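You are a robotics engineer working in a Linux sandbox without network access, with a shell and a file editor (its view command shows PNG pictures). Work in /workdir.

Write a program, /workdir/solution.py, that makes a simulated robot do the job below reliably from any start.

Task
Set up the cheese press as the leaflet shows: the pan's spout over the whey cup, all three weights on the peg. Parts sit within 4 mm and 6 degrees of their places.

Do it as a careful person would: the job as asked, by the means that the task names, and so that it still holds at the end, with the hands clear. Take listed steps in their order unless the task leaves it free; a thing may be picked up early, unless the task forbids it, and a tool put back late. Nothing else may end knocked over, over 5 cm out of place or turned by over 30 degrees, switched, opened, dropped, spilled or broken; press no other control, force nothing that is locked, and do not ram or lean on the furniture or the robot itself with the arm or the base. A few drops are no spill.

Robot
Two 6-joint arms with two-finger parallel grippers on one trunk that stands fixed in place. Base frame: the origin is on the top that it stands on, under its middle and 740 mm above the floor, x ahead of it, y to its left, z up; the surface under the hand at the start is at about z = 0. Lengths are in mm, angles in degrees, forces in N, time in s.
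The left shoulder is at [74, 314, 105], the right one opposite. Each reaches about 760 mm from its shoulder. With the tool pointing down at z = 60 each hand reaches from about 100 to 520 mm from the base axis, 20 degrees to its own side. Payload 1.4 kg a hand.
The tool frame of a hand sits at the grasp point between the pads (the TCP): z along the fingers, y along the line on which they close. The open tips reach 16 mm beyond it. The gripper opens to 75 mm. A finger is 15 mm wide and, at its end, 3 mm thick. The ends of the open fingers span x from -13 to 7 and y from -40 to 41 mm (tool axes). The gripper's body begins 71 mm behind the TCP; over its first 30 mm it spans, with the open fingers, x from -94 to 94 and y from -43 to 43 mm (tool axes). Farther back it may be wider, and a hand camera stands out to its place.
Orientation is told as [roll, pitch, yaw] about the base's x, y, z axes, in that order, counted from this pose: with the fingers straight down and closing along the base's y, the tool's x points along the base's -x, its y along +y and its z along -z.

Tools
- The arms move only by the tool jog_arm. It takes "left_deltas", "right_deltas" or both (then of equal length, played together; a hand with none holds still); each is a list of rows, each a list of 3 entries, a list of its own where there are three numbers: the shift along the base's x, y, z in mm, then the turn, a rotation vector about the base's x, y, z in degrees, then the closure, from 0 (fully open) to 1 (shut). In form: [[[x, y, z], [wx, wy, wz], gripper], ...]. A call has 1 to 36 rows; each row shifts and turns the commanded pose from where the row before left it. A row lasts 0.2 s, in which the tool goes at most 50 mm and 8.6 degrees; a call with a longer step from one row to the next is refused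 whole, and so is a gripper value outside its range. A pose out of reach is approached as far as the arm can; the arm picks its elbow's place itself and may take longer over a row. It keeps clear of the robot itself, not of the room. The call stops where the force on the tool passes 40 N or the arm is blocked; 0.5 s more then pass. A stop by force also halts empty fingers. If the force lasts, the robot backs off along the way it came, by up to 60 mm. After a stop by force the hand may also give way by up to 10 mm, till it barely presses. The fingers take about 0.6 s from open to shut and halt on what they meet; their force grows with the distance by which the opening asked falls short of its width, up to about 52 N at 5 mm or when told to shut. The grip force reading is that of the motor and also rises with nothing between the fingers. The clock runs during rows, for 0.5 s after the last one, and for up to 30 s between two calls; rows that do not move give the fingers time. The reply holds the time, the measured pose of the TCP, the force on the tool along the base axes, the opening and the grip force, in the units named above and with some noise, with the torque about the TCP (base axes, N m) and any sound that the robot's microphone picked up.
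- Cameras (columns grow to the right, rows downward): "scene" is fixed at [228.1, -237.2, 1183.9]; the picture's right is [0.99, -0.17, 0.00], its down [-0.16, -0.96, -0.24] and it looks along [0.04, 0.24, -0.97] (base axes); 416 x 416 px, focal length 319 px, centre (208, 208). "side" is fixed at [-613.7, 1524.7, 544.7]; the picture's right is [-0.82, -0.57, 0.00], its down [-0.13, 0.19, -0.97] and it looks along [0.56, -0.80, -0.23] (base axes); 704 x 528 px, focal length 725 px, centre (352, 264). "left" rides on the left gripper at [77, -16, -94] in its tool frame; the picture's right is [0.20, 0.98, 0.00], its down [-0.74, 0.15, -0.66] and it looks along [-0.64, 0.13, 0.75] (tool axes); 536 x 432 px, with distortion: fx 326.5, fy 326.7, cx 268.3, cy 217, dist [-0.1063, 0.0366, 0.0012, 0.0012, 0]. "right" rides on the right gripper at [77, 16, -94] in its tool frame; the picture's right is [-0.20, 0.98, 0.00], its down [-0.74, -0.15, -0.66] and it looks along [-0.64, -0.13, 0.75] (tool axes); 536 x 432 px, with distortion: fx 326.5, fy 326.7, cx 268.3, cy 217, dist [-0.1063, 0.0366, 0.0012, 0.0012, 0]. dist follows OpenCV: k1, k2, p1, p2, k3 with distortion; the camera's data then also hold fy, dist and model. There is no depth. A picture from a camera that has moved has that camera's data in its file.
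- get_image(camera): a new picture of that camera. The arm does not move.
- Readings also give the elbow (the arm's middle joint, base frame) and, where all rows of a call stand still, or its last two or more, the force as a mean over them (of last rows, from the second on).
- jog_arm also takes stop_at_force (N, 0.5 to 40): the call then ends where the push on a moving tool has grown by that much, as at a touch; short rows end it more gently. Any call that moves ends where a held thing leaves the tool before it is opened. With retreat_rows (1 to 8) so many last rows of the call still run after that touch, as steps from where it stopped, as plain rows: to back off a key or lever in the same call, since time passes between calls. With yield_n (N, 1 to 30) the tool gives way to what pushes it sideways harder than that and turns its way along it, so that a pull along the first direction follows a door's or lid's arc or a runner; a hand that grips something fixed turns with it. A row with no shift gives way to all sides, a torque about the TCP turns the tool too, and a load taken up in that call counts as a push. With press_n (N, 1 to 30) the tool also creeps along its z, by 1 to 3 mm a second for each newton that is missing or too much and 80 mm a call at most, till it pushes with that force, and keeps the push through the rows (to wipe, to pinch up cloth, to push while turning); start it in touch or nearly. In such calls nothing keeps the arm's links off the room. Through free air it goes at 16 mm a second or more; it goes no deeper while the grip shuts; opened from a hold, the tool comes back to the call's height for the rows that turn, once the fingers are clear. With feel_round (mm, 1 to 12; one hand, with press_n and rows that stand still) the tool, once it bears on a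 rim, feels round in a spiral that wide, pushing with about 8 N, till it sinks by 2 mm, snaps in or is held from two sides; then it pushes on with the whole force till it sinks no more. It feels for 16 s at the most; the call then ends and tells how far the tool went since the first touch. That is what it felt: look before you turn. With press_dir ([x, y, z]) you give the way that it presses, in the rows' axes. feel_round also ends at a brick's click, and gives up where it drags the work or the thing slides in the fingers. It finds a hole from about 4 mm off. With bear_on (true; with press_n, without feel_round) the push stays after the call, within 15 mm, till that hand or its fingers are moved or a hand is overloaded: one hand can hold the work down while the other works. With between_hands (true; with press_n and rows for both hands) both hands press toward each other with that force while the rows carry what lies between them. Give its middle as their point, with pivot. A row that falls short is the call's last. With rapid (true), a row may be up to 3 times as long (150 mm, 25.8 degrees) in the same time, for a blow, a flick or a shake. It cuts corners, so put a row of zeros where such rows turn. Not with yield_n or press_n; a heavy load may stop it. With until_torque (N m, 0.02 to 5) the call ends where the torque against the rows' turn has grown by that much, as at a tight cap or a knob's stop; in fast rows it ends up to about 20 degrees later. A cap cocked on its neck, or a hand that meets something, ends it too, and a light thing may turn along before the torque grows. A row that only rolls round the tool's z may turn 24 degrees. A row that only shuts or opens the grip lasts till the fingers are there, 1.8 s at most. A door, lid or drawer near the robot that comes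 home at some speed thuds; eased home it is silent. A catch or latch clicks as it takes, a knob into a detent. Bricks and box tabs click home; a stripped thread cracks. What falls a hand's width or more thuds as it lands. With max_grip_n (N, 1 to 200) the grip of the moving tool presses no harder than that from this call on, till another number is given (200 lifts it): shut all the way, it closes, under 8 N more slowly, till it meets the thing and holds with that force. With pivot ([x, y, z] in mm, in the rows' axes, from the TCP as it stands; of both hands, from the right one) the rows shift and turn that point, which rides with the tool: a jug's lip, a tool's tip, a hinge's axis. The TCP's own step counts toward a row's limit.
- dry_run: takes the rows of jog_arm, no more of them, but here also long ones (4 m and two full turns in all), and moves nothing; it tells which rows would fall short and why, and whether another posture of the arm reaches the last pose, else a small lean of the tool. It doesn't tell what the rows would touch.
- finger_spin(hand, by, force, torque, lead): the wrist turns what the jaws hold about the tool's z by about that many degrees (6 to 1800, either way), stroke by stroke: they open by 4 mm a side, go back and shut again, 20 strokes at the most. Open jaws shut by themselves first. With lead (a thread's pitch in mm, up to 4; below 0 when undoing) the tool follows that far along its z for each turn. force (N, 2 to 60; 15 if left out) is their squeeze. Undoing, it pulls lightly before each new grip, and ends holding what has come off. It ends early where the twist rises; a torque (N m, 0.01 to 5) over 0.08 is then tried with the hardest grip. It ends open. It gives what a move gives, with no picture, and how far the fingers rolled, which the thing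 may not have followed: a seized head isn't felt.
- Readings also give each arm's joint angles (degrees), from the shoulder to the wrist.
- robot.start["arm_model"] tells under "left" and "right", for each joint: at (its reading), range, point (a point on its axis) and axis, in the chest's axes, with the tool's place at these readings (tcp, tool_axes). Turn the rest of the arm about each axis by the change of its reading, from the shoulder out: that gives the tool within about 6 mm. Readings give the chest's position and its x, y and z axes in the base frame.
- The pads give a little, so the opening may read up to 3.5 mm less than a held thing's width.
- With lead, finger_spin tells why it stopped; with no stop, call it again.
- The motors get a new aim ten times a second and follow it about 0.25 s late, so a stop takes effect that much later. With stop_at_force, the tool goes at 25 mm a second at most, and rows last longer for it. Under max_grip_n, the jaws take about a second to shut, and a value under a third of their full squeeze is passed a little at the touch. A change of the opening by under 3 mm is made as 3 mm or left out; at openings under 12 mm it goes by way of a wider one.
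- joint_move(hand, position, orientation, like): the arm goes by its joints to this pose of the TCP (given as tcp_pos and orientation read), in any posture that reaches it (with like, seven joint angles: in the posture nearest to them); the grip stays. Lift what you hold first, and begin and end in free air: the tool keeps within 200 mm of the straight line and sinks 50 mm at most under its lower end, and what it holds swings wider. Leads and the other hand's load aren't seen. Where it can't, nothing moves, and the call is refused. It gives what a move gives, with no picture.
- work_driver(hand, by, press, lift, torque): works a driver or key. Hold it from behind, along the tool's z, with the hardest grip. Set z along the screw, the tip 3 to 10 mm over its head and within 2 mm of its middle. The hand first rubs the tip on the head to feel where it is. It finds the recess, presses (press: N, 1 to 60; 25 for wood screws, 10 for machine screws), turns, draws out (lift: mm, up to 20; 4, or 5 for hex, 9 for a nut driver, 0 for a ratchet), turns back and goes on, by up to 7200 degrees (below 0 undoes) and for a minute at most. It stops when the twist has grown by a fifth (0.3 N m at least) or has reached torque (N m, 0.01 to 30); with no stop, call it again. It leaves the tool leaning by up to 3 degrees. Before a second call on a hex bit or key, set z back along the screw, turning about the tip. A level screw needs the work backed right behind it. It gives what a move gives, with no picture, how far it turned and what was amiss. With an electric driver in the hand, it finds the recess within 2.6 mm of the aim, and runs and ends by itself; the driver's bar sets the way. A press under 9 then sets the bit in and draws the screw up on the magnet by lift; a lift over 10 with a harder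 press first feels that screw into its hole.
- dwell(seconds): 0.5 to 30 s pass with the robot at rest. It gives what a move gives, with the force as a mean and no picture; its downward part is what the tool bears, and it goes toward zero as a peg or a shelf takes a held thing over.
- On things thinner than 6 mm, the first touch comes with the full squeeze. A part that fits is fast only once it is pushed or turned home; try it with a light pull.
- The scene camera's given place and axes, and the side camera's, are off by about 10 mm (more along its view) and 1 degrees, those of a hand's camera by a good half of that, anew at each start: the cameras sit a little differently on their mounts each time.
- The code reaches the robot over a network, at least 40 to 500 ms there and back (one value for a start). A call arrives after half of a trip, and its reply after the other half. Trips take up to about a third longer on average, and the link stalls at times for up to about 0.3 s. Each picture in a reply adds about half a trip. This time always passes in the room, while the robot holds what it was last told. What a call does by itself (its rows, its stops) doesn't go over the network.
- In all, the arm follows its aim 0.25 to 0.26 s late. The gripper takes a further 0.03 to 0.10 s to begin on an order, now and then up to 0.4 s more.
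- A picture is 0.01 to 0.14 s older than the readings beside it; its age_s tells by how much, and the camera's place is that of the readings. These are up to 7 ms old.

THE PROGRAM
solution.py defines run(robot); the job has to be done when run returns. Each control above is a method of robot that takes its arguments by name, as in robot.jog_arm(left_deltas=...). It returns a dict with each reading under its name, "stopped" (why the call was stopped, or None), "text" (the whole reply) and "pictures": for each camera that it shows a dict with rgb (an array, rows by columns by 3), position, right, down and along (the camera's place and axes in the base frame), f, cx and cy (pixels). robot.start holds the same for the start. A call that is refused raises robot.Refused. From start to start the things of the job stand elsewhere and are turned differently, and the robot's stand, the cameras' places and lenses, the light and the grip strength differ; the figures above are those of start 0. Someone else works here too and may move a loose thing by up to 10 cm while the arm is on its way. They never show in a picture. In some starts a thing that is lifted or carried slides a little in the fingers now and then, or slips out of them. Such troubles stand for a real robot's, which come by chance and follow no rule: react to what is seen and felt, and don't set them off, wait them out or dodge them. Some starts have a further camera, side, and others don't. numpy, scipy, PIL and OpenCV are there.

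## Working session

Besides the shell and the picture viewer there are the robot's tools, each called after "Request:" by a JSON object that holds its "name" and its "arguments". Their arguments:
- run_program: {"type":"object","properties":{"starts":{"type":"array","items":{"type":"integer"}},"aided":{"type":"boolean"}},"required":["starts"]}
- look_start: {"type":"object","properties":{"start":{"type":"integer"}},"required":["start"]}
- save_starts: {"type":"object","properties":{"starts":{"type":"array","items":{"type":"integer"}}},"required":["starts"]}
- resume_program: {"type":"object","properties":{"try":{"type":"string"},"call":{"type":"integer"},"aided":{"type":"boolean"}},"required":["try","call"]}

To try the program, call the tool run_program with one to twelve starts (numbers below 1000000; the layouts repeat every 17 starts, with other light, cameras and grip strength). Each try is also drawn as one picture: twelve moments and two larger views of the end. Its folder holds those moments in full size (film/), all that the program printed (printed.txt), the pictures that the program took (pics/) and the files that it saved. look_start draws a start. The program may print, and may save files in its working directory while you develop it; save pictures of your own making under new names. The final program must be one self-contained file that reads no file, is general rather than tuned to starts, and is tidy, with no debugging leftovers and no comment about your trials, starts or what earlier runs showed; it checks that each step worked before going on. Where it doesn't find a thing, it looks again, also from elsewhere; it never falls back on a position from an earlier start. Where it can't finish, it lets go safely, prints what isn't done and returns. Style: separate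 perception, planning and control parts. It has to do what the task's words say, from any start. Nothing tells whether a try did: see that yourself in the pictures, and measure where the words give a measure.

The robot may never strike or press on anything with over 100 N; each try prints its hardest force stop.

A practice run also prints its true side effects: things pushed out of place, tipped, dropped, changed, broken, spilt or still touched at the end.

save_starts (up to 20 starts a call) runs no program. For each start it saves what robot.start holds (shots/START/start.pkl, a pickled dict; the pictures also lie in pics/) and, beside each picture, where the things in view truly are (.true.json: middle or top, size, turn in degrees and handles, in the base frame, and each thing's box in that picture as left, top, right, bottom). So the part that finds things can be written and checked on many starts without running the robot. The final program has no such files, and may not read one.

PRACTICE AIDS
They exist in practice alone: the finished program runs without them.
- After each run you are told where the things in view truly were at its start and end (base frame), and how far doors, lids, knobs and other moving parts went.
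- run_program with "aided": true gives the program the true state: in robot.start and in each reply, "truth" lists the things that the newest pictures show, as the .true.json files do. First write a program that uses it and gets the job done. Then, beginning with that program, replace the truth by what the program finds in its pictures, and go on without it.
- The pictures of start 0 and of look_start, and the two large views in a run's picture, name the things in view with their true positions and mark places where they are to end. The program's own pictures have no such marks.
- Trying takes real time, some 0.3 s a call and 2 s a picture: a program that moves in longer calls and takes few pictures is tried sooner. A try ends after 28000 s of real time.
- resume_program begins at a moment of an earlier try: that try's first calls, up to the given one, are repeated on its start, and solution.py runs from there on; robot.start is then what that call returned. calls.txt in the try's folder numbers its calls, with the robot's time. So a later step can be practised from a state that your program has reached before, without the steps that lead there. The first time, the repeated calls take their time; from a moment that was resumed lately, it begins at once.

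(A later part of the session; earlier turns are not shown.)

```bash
s=s.replace("self.middle = (corners.min(0) + corners.max(0)) / 2","self.middle, self.half = (corners.min(0) + corners.max(0)) / 2, np.ptp(corners, axis=0) / 2").replace("        self.height = corners[:, 2].max()\n","")
open('/workdir/src/2_parts.py','w').write(s)
s=open('/workdir/src/1_geometry.py').read()
s=s.replace("np.r_[ring(radius, low, 8, x, y), ring(radius, high, 8, x, y)]","np.array([(x + radius * a, y + radius * b, z)\n                                 for a, b in ((1, 0), (0, 1), (-1, 0), (0, -1)) for z in (low, high)])")
s=s.replace("from collections import namedtuple\n","from collections import namedtuple\nfrom functools import lru_cache\n")
open('/workdir/src/1_geometry.py','w').write(s)
s=open('/workdir/src/3_robot.py').read()
s=s.replace("def gripper_solids","@lru_cache(64)\ndef gripper_solids").replace("def finger_balls","@lru_cache(64)\ndef finger_balls")
s=s.replace("LINK_BALLS = (","FINGER_BALLS = len(finger_balls(0))\nLINK_BALLS = (")
open('/workdir/src/3_robot.py','w').write(s)
s=open('/workdir/src/6_sight.py').read()
s=s.replace("        self.things = []\n","        self.table = Body(self.belief, None, np.eye(4), np.zeros((6, 6)))\n        self.things, self.bare_places = [], np.zeros((0, 3))\n")
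s=s.replace("            self.log.append((merit, fit.quality, colour, (camera@fit.pose)[:3, 3]))\n","")
s=s.replace('''    def develop(self''','''    def other(self, limb):
        return next(other for other in self.limbs.values() if other is not limb)

    def held_by(self, limb):
        return next((thing for thing in self.located() if thing.parent is limb), None)

    def take(self, limb, thing, grasp):
        """The thing now rides in the hand, about as the grasp had it."""
        thing.put(limb, limb.pose() @ inverse(grasp), np.zeros((6, 6)))
        self.let_slide(thing, 1.5)
        limb.load = ((5, tuple(TCP + carry(thing.local, thing.shape.middle[None] * (0, 0, .6))[0]), thing.kind.mass),)

    def let_slide(self, thing, amount):
        """Allows for a slide and a swivel between the pads."""
        about_pads = adjoint(inverse(thing.local))
        thing.loosen(amount ** 2 * about_pads @ variance(1, .4, 1, .8, 1.6, .8) @ about_pads.T)

    def leave(self, thing, parent):
        """The thing now stands where the hand left it."""
        thing.parent.load = ()
        thing.put(parent, thing.pose(), variance(1.5, 1.5, 2, 1.5, 1.5, 1.5))
        if parent:
            parent.loosen(variance(.5, .5, .02, .01, .01, .2))

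    def develop(self''')
s=s.replace('''    def tracker(self, picture, thing):
        blockers = [(other.pose(), other.shape.solids, 0) for other in self.located() if other is not thing]
        for limb in self.limbs.values():
            blockers += limb.blockers()[:1 if limb is picture.limb else None]
        view = inverse(picture.camera.pose())
        return Tracker(picture, thing.shape, [(view @ pose, solids, grow) for pose, solids, grow in blockers])
''','''    def blockers(self, viewer, thing=None):
        """All that can hide the thing from a camera, but for the viewer's own arm."""
        blockers = [(other.pose(), other.shape.solids, 0) for other in self.located() if other is not thing]
        return blockers + [blocker for limb in self.limbs.values() if limb is not viewer for blocker in limb.blockers()]

    def tracker(self, picture, thing):
        blockers = self.blockers(picture.limb, thing) + (picture.limb.blockers()[:1] if picture.limb else [])
        view = inverse(picture.camera.pose())
        return Tracker(picture, thing.shape, [(view @ pose, solids, grow) for pose, solids, grow in blockers])

    def share_seen(self, limb, tool, points):
        """The share of the points that the hand's camera would see from a tool pose."""
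        camera = tool @ limb.camera.local
        seen = carry(inverse(camera), points)
        framed = (np.abs(seen[:, :2]) < seen[:, 2:] * (.75, .6)).all(1)
        blockers = self.blockers(limb) + [(tool, gripper_solids(limb.width), 3)]
        return np.mean(framed & ~hidden(camera[:3, 3], points, blockers))
''')
s=s.replace('''    def vacant(self''','''    def observe(self, picture, wanted, landmarks=True):
        """Measures the wanted things and any others near by, surest first. Returns those that were seen."""
        view, order = inverse(picture.camera.pose()), []
        for thing in self.located():
            middle = carry(view @ thing.pose(), thing.shape.middle[None])[0]
            near = middle[2] > 30 and norm(middle) < 480 and (np.abs(middle[:2]) < middle[2] + thing.shape.reach).all()
            if thing in wanted or landmarks and near and thing.kind is not RACK:
                order.append((thing.kind is not BASE, -np.prod(thing.shape.half[:2]) / norm(middle) ** 2, thing))
        order.sort(key=lambda entry: entry[:2])
        return [thing for *_, thing in order if self.measure(picture, thing, 25 if thing in wanted else 50)]

    def note_bare_table(self, picture):
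        """Notes where the table between the arms is bare."""
        places = mesh(range(130, 470, 15), range(-200, 260, 15), [0])
        poses = inverse(picture.camera.pose()) @ frame(places)
        self.bare_places = places[colour_score(picture, poses, {'pale': ring(10, 0, 6)}) > .9]

    def vacant(self''')
s=s.replace('''        fit = self.try_fit(picture, thing)
        good =''','''        if len(self.tracker(picture, thing).visible(inverse(picture.camera.pose()) @ thing.pose())[0]) < least:
            return False
        fit = self.try_fit(picture, thing)
        good =''')
s=s.replace("GOOD_FIT = .5","GOOD_FIT = .4").replace("best[0] > .38","best[0] > (.3 if kind is RACK else .36)").replace("((110, 540), (-620, 700))","((110, 530), (-620, 700))")
s=s.replace("np.arange(0, 360, 1.5)","np.arange(0, 180, 1.5)")
s=s.replace("""        scores = np.array([merit[tree.query(places[:, None] + row, distance_upper_bound=3)[1]].sum(1) for row in rows])
""","""        keep = np.argsort(-merit[:-1])[:1200]
        places, colour = places[keep], colour[keep]
        scores = merit[tree.query(places[:, None] + rows[:, None], distance_upper_bound=3)[1]].sum(2)
""").replace("np.arange(0, 180, 1.5)","np.arange(0, 360, 1.5)")
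open('/workdir/src/6_sight.py','w').write(s)
E
cat > dev/dry.py <<'E'
"""plans the whole job on true layouts with a kinematic stand-in robot and no pictures"""
import sys,json,pickle,time,traceback;sys.path.insert(0,'/workdir/dev')
import lib;from lib import *
from collect import true_pose,NAMES
class Fake:
    def __init__(s,st): s.start=st;s.T={h:read_tool(st,h) for h in('left','right')};s.w={h:75 for h in s.T};s.t=0;s.n=0
    def jog_arm(s,left_deltas=None,right_deltas=None,**k):
        h='left' if left_deltas else 'right';rows=left_deltas or right_deltas;assert len(rows)<=36
        for d,w,g in rows:
            assert norm(d)<=50 and norm(w)<=8.6,(d,w)
            s.T[h]=frame(s.T[h][:3,3]+d,spin(w)@s.T[h][:3,:3]);s.w[h]=75*(1-g) if g<1 else s.width
        s.t+=.2*len(rows)+.8;s.n+=1;T=s.T[h]
        return {'stopped':None,'text':'',h+'_tcp_pos':T[:3,3],h+'_orientation':Rotation.from_matrix((T@FINGERS_DOWN)[:3,:3]).as_euler('xyz',degrees=True),h+'_grip_width':s.w[h]}
lib.FRICTION[:]=1e-6;lib.STIFFNESS[:]=1e9;lib.JOINT_GIVE[:]=0
class J(Job):
    def picture(s,name): s.pics=getattr(s,'pics',0)+1
    def look(s,limb,wanted=()): s.picture(0);return list(wanted)
    def check_held(s,limb,thing): s.picture(0)
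    def lower(s,hand,thing,seat,tool_at): hand.glide(tool_at(0));return True
    def pick(s,thing,seat):
        s.robot.width=thing.kind.grip.width;m=Job.pick(s,thing,seat)
        s.line.append(f"{thing.kind.name.split()[-1][:3]}:{s.hands[m.limb].name[0]}{180-tilt(m.grasp):.0f}/{m.value:.1f}"+('*' if norm(m.goal-seat_pose(seat))>25 else ''));return m
def setup(n,jit=0,seed=0):
    st=pickle.load(open(f'/workdir/shots/{n}/start.pkl','rb'));j=J(Fake(st));W=j.world;j.line=[];rng=np.random.default_rng(seed)
    tr=[true_pose(t) for t in json.load(open(f'/workdir/shots/{n}/pics/000_scene.true.json'))['things'] if t['name'] in NAMES];ws=iter(j.weights)
    for k,T in tr:
        if k=='post': continue
        t=next(ws) if k=='weight' else getattr(j,k);t.local=T;t.located=True
    P=np.array([T[:3,3] for k,T in tr if k=='post']);j.rack.local=frame(P[0])@turn('z',bearing(P[3]-P[0]));j.rack.located=True;j.split_rack()
    pl=mesh(range(130,470,15),range(-200,260,15),[0]);bs=[t for t in json.load(open(f'/workdir/shots/{n}/pics/000_scene.true.json'))['things'] if 'board' in t['name']]
    W.bare_places=pl[np.all([np.abs(pl[:,:2]-b['centre'][:2]).max(1)>160 for b in bs],0)&(j.base.shape.distance(carry(inverse(j.base.pose()),pl+[0,0,3]))>10)]
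    for l in W.limbs.values(): l.errors[0]=rng.normal(0,jit,6);l.cached=None
    return j
if __name__=='__main__':
  for n in map(int,sys.argv[1:]):
    j=setup(n);t0=time.time()
    try:
        j.unfold()
        for limb in j.hands:
            v=[]
            for _ in range(3): v.append(j.watch(limb,carry(j.base.pose(),ring(100,50,16)),least=45,unlike=v))
            j.rest(limb)
        j.assemble();j.withdraw()
    except Trouble as e: j.line.append(f'TROUBLE {e} @{traceback.extract_tb(e.__traceback__)[-2].name}')
    print(n,f'cpu{time.time()-t0:.0f} sim{j.robot.t:.0f} calls{j.robot.n}',' '.join(j.line),flush=True)
E
timeout 500 python3 dev/dry.py 0 3 2>&1 | tail -20
```

```text
0 cpu13 sim161 calls58 cup:r30/1.7 pan:r20/1.5 mou:r30/2.4 fol:r30/2.3 TROUBLE no viewpoint @watch
3 cpu4 sim65 calls17 cup:r30/0.2 TROUBLE no viewpoint @watch
```

```bash
cd /workdir && ls -la . src dev && wc -l src/*
```

```text
.:
total 44
drwxr-xr-x  9 agent agent 4096 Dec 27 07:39 .
drwxr-xr-x 22 root  root  4096 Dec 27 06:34 ..
drwxr-xr-x  3 agent agent 4096 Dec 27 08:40 dev
drwxr-xr-x  2 agent agent 4096 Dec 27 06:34 pics
drwxr-xr-x 32 agent agent 4096 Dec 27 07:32 runs
drwxr-xr-x 19 agent agent 4096 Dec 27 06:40 shots
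-rw-r--r--  1 agent agent 1098 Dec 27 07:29 solution.py
drwxr-xr-x  2 agent agent 4096 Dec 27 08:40 src
drwxr-xr-x  3 agent agent 4096 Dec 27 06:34 start0
drwxr-xr-x  2 agent agent 4096 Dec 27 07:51 tmp

dev:
total 80
drwxr-xr-x 3 agent agent 4096 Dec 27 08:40 .
drwxr-xr-x 9 agent agent 4096 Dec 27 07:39 ..
drwxr-xr-x 2 agent agent 4096 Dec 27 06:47 __pycache__
-rw-r--r-- 1 agent agent 3691 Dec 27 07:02 basefit.py
-rw-r--r-- 1 agent agent 2948 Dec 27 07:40 collect.py
-rw-r--r-- 1 agent agent 2306 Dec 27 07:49 colours.py
-rw-r--r-- 1 agent agent 3046 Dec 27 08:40 dry.py
-rw-r--r-- 1 agent agent 2369 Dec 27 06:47 ex.py
-rw-r--r-- 1 agent agent 1515 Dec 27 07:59 findtest.py
-rw-r--r-- 1 agent agent 1052 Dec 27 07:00 fing.py
-rw-r--r-- 1 agent agent 3282 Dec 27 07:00 fing2.py
-rw-r--r-- 1 agent agent 3948 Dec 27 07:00 fit0.py
-rw-r--r-- 1 agent agent 1588 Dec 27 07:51 furn.py
-rw-r--r-- 1 agent agent 2067 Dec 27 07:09 kfit.py
-rw-r--r-- 1 agent agent 1250 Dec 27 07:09 kfit2.py
-rw-r--r-- 1 agent agent 2023 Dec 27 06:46 kin.py
-rw-r--r-- 1 agent agent 1687 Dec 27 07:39 lib.py
-rw-r--r-- 1 agent agent  681 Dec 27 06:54 mont.py
-rw-r--r-- 1 agent agent 2000 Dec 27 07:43 shapefit.py
-rw-r--r-- 1 agent agent 4052 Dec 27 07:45 shapes.py

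src:
total 108
drwxr-xr-x 2 agent agent  4096 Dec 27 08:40 .
drwxr-xr-x 9 agent agent  4096 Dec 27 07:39 ..
-rw-r--r-- 1 agent agent  7171 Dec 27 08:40 1_geometry.py
-rw-r--r-- 1 agent agent  7282 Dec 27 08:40 2_parts.py
-rw-r--r-- 1 agent agent  6028 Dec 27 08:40 3_robot.py
-rw-r--r-- 1 agent agent 10001 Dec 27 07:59 4_picture.py
-rw-r--r-- 1 agent agent  5279 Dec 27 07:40 5_belief.py
-rw-r--r-- 1 agent agent 13017 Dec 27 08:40 6_sight.py
-rw-r--r-- 1 agent agent 15167 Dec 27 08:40 7_planning.py
-rw-r--r-- 1 agent agent  6179 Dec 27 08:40 8_control.py
-rw-r--r-- 1 agent agent 12747 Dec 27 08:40 9_job.py
  186 src/1_geometry.py
  128 src/2_parts.py
  124 src/3_robot.py
  171 src/4_picture.py
  129 src/5_belief.py
  246 src/6_sight.py
  296 src/7_planning.py
  117 src/8_control.py
  270 src/9_job.py
 1667 total
```

```bash
cd /workdir && cat src/1_geometry.py src/2_parts.py
```

```text
"""Sets up the cheese press: cup, pan, mould, follower, block, four posts, plate, three weights.

Perception fits outline models of the parts to the pictures and fuses the fits in one Kalman
filter, which also learns how far the arms and cameras lie from their readings. Planning picks
grasps, viewpoints and collision-free routes. Control moves the soft arms on to a pose. The job
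takes the leaflet's steps in order and checks each one. Units are mm and degrees.
"""
import heapq
from collections import namedtuple
from functools import lru_cache

import cv2
import numpy as np
from scipy.spatial import ConvexHull, KDTree
from scipy.spatial.transform import Rotation

# ======================================================================================
# Geometry
# ======================================================================================

DEG = np.pi / 180
norm = np.linalg.norm


def spin(vector):
    """Rotation matrices of rotation vectors."""
    vector = np.array(vector, float)
    matrices = Rotation.from_rotvec(vector.reshape(-1, 3), degrees=True).as_matrix()
    return matrices.reshape(vector.shape[:-1] + (3, 3))


def frame(place=(0, 0, 0), axes=np.eye(3)):
    place, axes = np.asarray(place, float), np.asarray(axes, float)
    out = np.zeros(np.broadcast_shapes(place.shape[:-1], axes.shape[:-2]) + (4, 4))
    out[..., :3, :3], out[..., :3, 3], out[..., 3, 3] = axes, place, 1
    return out


def shift(x=0, y=0, z=0):
    return frame(np.stack(np.broadcast_arrays(x, y, z), -1))


def turn(axis, angle):
    """Frames turned about the axis 'x', 'y' or 'z'."""
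    angle = np.asarray(angle, float) * DEG
    i, j = {'x': (1, 2), 'y': (2, 0), 'z': (0, 1)}[axis]
    out = np.tile(np.eye(4), angle.shape + (1, 1))
    out[..., i, i] = out[..., j, j] = np.cos(angle)
    out[..., j, i], out[..., i, j] = np.sin(angle), -np.sin(angle)
    return out


def inverse(pose):
    axes = np.swapaxes(pose[..., :3, :3], -1, -2)
    return frame(-(axes @ pose[..., :3, 3:])[..., 0], axes)


def carry(pose, points):
    """Points (n x 3) of a frame, told in the frame's parent."""
    return points @ np.swapaxes(pose[..., :3, :3], -1, -2) + pose[..., None, :3, 3]


def from_twist(twist):
    """The frame of a twist: three shifts, then a rotation vector."""
    return frame(twist[..., :3], spin(twist[..., 3:]))


def to_twist(pose):
    return np.r_[pose[:3, 3], Rotation.from_matrix(pose[:3, :3]).as_rotvec(degrees=True)]


def adjoint(pose):
    """Maps a small twist of a frame to the same motion told in the frame's parent."""
    axes, out = pose[:3, :3], np.zeros((6, 6))
    out[:3, :3] = out[3:, 3:] = axes
    out[:3, 3:] = np.cross(pose[:3, 3], axes.T).T * DEG
    return out


def tilt(pose):
    return np.arccos(np.clip(pose[..., 2, 2], -1, 1)) / DEG


def bearing(vector):
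    return np.arctan2(vector[..., 1], vector[..., 0]) / DEG


def mesh(*ranges):
    """All combinations of the ranges, one to a row."""
    return np.stack(np.meshgrid(*ranges, indexing='ij'), -1).reshape(-1, len(ranges)).astype(float)


def ring(radius, z, count, x=0, y=0):
    angle = (np.arange(count) + .5) * 2 * np.pi / count
    return np.c_[x + radius * np.cos(angle), y + radius * np.sin(angle), np.full(count, z)]


def rod(start, end, radius):
    """Balls (x, y, z, radius) that fill a rod."""
    count = int(norm(np.subtract(end, start)) / radius) + 2
    return np.c_[np.linspace(start, end, count), np.full(count, radius)]


def between(low, high, start, step):
    """The part (enter, leave) of each ray start + t * step that lies between two bounds."""
    step = np.where(np.abs(step) < 1e-9, 1e-9, step)
    a, b = (low - start) / step, (high - start) / step
    return np.minimum(a, b), np.maximum(a, b)


class Hull:
    """A convex solid."""

    def __init__(self, corners):
        self.corners = np.array(corners, float)
        planes = np.unique(ConvexHull(self.corners).equations.round(5), axis=0)
        self.normals, self.offsets = planes[:, :3], planes[:, 3]

    def distance(self, points):
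        return (points @ self.normals.T + self.offsets).max(-1)

    def blocks(self, eye, points, grow):
        height = self.normals @ eye + self.offsets - grow
        rate = (points - eye) @ self.normals.T
        crossing = -height / np.where(np.abs(rate) < 1e-9, 1e-9, rate)
        enter = np.where(rate <= -1e-9, crossing, 0).max(1)
        leave = np.where(rate > -1e-9, crossing, 1).min(1)
        return np.maximum(enter, 0) < np.minimum(leave, 1)


class Box(Hull):
    def __init__(self, xs, ys, zs):
        super().__init__(mesh(xs, ys, zs))
        self.middle, self.half = self.corners.mean(0), np.ptp(self.corners, axis=0) / 2

    def distance(self, points):
        beyond = np.abs(points - self.middle) - self.half
        return norm(np.maximum(beyond, 0), axis=-1) + np.minimum(beyond.max(-1), 0)

    def balls(self):
        radius = self.half.min()
        points = mesh(*(np.linspace(-h, h, int(h / 10 + 1.9)) for h in self.half - radius))
        return np.c_[points + self.middle, np.full(len(points), radius)]


class Tube:
    """An upright cylinder, hollow if it has a bore."""

    def __init__(self, radius, low, high, bore=0, x=0, y=0):
        self.radius, self.low, self.high, self.bore = radius, low, high, bore
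        self.axis = np.array([x, y], float)
        self.corners = np.array([(x + radius * a, y + radius * b, z)
                                 for a, b in ((1, 0), (0, 1), (-1, 0), (0, -1)) for z in (low, high)])

    def distance(self, points):
        r = np.hypot(points[..., 0] - self.axis[0], points[..., 1] - self.axis[1])
        across = np.maximum(r - self.radius, self.bore - r) if self.bore else r - self.radius
        along = np.maximum(self.low - points[..., 2], points[..., 2] - self.high)
        outside = np.hypot(np.maximum(across, 0), np.maximum(along, 0))
        return outside + np.minimum(np.maximum(across, along), 0)

    def balls(self):
        if self.radius < 13:
            inset = min(self.radius, (self.high - self.low) / 2)
            return rod((*self.axis, self.low + inset), (*self.axis, self.high - inset), self.radius)
        levels = np.linspace(self.low, self.high, int((self.high - self.low) / 30 + 1.8))
        points = np.concatenate([ring(self.radius, z, int(self.radius / 2.5), *self.axis) for z in levels])
        return np.c_[points, np.zeros(len(points))]

    def blocks(self, eye, points, grow):
        step, start = points - eye, eye[:2] - self.axis
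        enter, leave = between(self.low - grow, self.high + grow, eye[2], step[:, 2])
        square = (step[:, :2] ** 2).sum(1) + 1e-9
        nearest = -(step[:, :2] @ start) / square
        miss = start @ start - nearest ** 2 * square

        def chord(radius):
            return np.sqrt(np.maximum(radius ** 2 - miss, 0) / square)

        outer = chord(self.radius + grow)
        enter = np.maximum(np.maximum(enter, 0), nearest - outer)
        leave = np.minimum(np.minimum(leave, 1), nearest + outer)
        inner = chord(self.bore - grow) if self.bore else 0
        return (enter < leave) & ((enter < nearest - inner) | (leave > nearest + inner))


# ======================================================================================
# The parts of the press, each in its own frame: origin in the middle of its foot, z up
# ======================================================================================

Rim = namedtuple('Rim', 'radius z x y', defaults=(0, 0))
Wall = namedtuple('Wall', 'radius low high x y flare', defaults=(0, 0, 0))


def loop(xs, ys, z):
    """The four sides of a level rectangle."""
    corners = [(xs[i], ys[j], z) for i, j in ((0, 0), (1, 0), (1, 1), (0, 1), (0, 0))]
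    return list(zip(corners, corners[1:]))


def box_lines(xs, ys, zs):
    uprights = [((x, y, zs[0]), (x, y, zs[1])) for x in xs for y in ys]
    return loop(xs, ys, zs[0]) + loop(xs, ys, zs[1]) + uprights


class Shape:
    """Solids that hide and collide, and the edges that show in a picture."""

    def __init__(self, solids, rims=(), walls=(), lines=()):
        self.solids, self.rims, self.walls, self.lines = solids, rims, walls, list(lines)
        corners = np.concatenate([s.corners for s in solids] or [np.reshape(self.lines, (-1, 3))])
        self.middle, self.half = (corners.min(0) + corners.max(0)) / 2, np.ptp(corners, axis=0) / 2
        self.reach = norm(corners - self.middle, axis=1).max()

    def distance(self, points):
        return np.min([solid.distance(points) for solid in self.solids], axis=0)

    def balls(self):
        return np.concatenate([solid.balls() for solid in self.solids])

    def outline(self, eye, step):
        """Points about a step apart on the edges as seen from the eye, and the edges' directions."""
        points, directions, lines = [], [], list(self.lines)
        for radius, z, x, y in self.rims:
            spokes = ring(1, 0, max(8, int(2 * np.pi * radius / step)))
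            points.append(spokes * radius + (x, y, z))
            directions.append(np.cross((0, 0, 1), spokes))
        for radius, low, high, x, y, flare in self.walls:
            toward = eye[:2] - (x, y)
            cosine = (radius + flare * (eye[2] - low) / (high - low)) / (norm(toward) + 1e-9)
            for angle in bearing(toward) * DEG + np.arccos(np.clip(cosine, -1, 1)) * np.array([-1, 1]):
                lines.append([(x + r * np.cos(angle), y + r * np.sin(angle), z)
                              for r, z in ((radius, low), (radius + flare, high))])
        for start, end in np.array(lines, float):
            along, length = end - start, norm(end - start)
            seen = norm(np.cross(along, start - eye)) / norm(start - eye)
            count = int(seen / step + .7)
            points.append(start + along * (np.arange(count)[:, None] + .5) / max(count, 1))
            directions.append(np.tile(along / length, (count, 1)))
        return np.concatenate(points), np.concatenate(directions)


def spout_lines():
    sides = [((59, s * y, z), (111, s * y, z - 1)) for s in (-1, 1) for y, z in ((11.2, 16), (8.2, 16), (11.2, 4))]
    return sides + [((111, s * 11.2, 3), (111, s * 11.2, 15)) for s in (-1, 1)] + [((111, -11, 3), (111, 11, 3))]


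HOLES = mesh((-72, 72), (-62, 62))
CUP_SEAT = 128

# period: the turn after which a part looks the same (0 if round). spots: points by their colours.
# A grip pinches at a height, aside of the axis (on a wall) or across it, with the tool leaning.
Kind = namedtuple('Kind', 'name shape period spots rest mass grip', defaults=(0, None))
Grip = namedtuple('Grip', 'width opening force heights leans aside headings',
                  defaults=((0,), tuple(range(0, 360, 10))))

BASE = Kind('base', Shape(
    [Box((-95, 95), (-85, 85), (0, 50)), Box((95, 168), (-40, 40), (0, 6)),
     Tube(65, 50, 52.8, 60), Tube(32, 6, 10.3, 26.4, CUP_SEAT)],
    rims=[Rim(8.2, 50, *hole) for hole in HOLES]
    + [Rim(59.9, 52.8), Rim(65.4, 52.8), Rim(65.2, 50), Rim(26.4, 10.3, CUP_SEAT), Rim(32, 10.3, CUP_SEAT)],
    lines=box_lines((-95, 95), (-85, 85), (0, 50)) + loop((95, 168), (-40, 40), 6) + loop((95, 168), (-40, 40), 0)),
    360, {'wood': np.r_[ring(76, 50, 12), ring(40, 50, 4)]}, 0)
CUP = Kind('whey cup', Shape(
    [Tube(24.4, 0, 20, 22), Tube(26.2, 20, 38, 23.5), Tube(27.9, 38, 40, 24.8), Tube(24, 0, 3)],
    rims=[Rim(27.9, 40), Rim(24.8, 40), Rim(24.4, 0)], walls=[Wall(24.4, 0, 40, flare=3.5)]),
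    0, {'blue': ring(18, 40, 10)}, 7, .03, Grip(55, 75, 14, (32,), (0, 10, 20, 30, 40)))
PAN = Kind('drip pan', Shape(
    [Tube(58.5, 0, 20, 55.3), Tube(58, 0, 4), Box((57, 111), (8.2, 11.2), (4, 15)),
     Box((57, 111), (-11.2, -8.2), (4, 15)), Box((57, 111), (-11, 11), (4, 6))],
    rims=[Rim(58.5, 20), Rim(55.3, 20), Rim(58.5, 0)], walls=[Wall(58.5, 0, 20)], lines=spout_lines()),
    360, {'steel': np.r_[ring(42, 15, 10), ring(15, 15, 4)]}, 7, .1,
    Grip(3, 24, 60, (21,), (0, 10, 20, 30, 40), (-56.9, 56.9), tuple(range(30, 360, 60))))
MOULD = Kind('cheese mould', Shape(
    [Tube(44, 0, 80, 40.8), Tube(41, 0, 50)],
    rims=[Rim(44, 80), Rim(40.8, 80), Rim(44, 0)], walls=[Wall(44, 0, 80)]),
    0, {'pale': np.r_[ring(36, 80, 10), ring(25, 25, 6)], 'curd': ring(20, 58, 8)}, 7, .3,
    Grip(3, 26, 60, (71,), (0, 10, 20, 30, 40), (-42.4, 42.4)))
FOLLOWER = Kind('follower', Shape(
    [Tube(39, 1, 11), Tube(11, 11, 34), Tube(8, 34, 37)],
    rims=[Rim(39, 1.2), Rim(39, 11), Rim(11, 11.5), Rim(11, 34), Rim(8.1, 37)],
    walls=[Wall(39, 1, 11), Wall(11, 12, 34)]),
    0, {'wood': np.r_[ring(31, 11, 10), ring(10, 20, 3)]}, 7, .04, Grip(22, 44, 40, (30,), (0, 10, 20, 30, 40, 50)))
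BLOCK = Kind('pusher block', Shape(
    [Tube(26, 0, 44)], rims=[Rim(26, .6), Rim(26, 44)], walls=[Wall(26, .6, 44)]),
    0, {'wood': np.r_[ring(18, 45, 8), ring(15, 12, 5)]}, 7, .06, Grip(52, 75, 40, (29,), (0, 10, 20, 30, 40, 50)))
POST = Kind('guide post', Shape(
    [Tube(8, 3, 182), Tube(5, 0, 185)],
    rims=[Rim(8, 182), Rim(5, 185), Rim(8, 3), Rim(5, 0)], walls=[Wall(8, 3, 182)]),
    0, {'wood': np.linspace((0, 0, 40), (0, 0, 178), 14)}, 8, .025, Grip(16, 44, 60, (125, 140, 155), (20, 30, 40, 50)))
PLATE = Kind('pressing plate', Shape(
    [Box((-95, 95), (-80, 80), (0, 13.6)), Tube(7.8, 13, 102), Tube(5, 102, 105)],
    rims=[Rim(10.2, 13.6, *hole) for hole in HOLES] + [Rim(7.8, 13.6), Rim(7.8, 102), Rim(5, 105)],
    walls=[Wall(7.8, 14, 102)], lines=box_lines((-95, 95), (-80, 80), (0, 13.6))),
    180, {'wood': np.r_[ring(72, 14, 12), ring(35, 14, 4)]}, 8, .28, Grip(16, 50, 60, (70, 85), (30, 40, 45, 50, 55)))
WEIGHT = Kind('weight', Shape(
    [Tube(27, 1, 25, 11), Tube(26, 25, 26, 10.7), Tube(12, 0, 24, 8.8)],
    rims=[Rim(27, 1), Rim(26, 26), Rim(10.7, 26)], walls=[Wall(27, 1, 25)]),
    0, {'iron': np.r_[ring(19, 26, 10), ring(15, 8, 4)]}, 7, .41, Grip(54, 75, 60, (18,), (30, 35, 40, 45, 50)))

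SOCKETS = np.arange(4) * 55.


def rack(xs, filled):
    """A row of sockets on a board, with or without posts in them."""
    solids = [Tube(15.7, 0, 24, 8.5, x) for x in xs] + [Tube(8, 0, 185, x=x) for x in xs if filled]
    rims = [Rim(r, z, x) for x in xs for r, z in ((15.7, 0), (15.7, 24), (8, 24)) + ((8, 183),) * filled]
    walls = [Wall(r, low, high, x) for x in xs for r, low, high in ((15.7, 0, 24),) + ((8, 24, 182),) * filled]
    return Shape(solids, rims, walls)


RACK = Kind('rack of posts', rack(SOCKETS, True), 360, {**POST.spots, 'dark': ring(14, 3, 8)}, 8)
```

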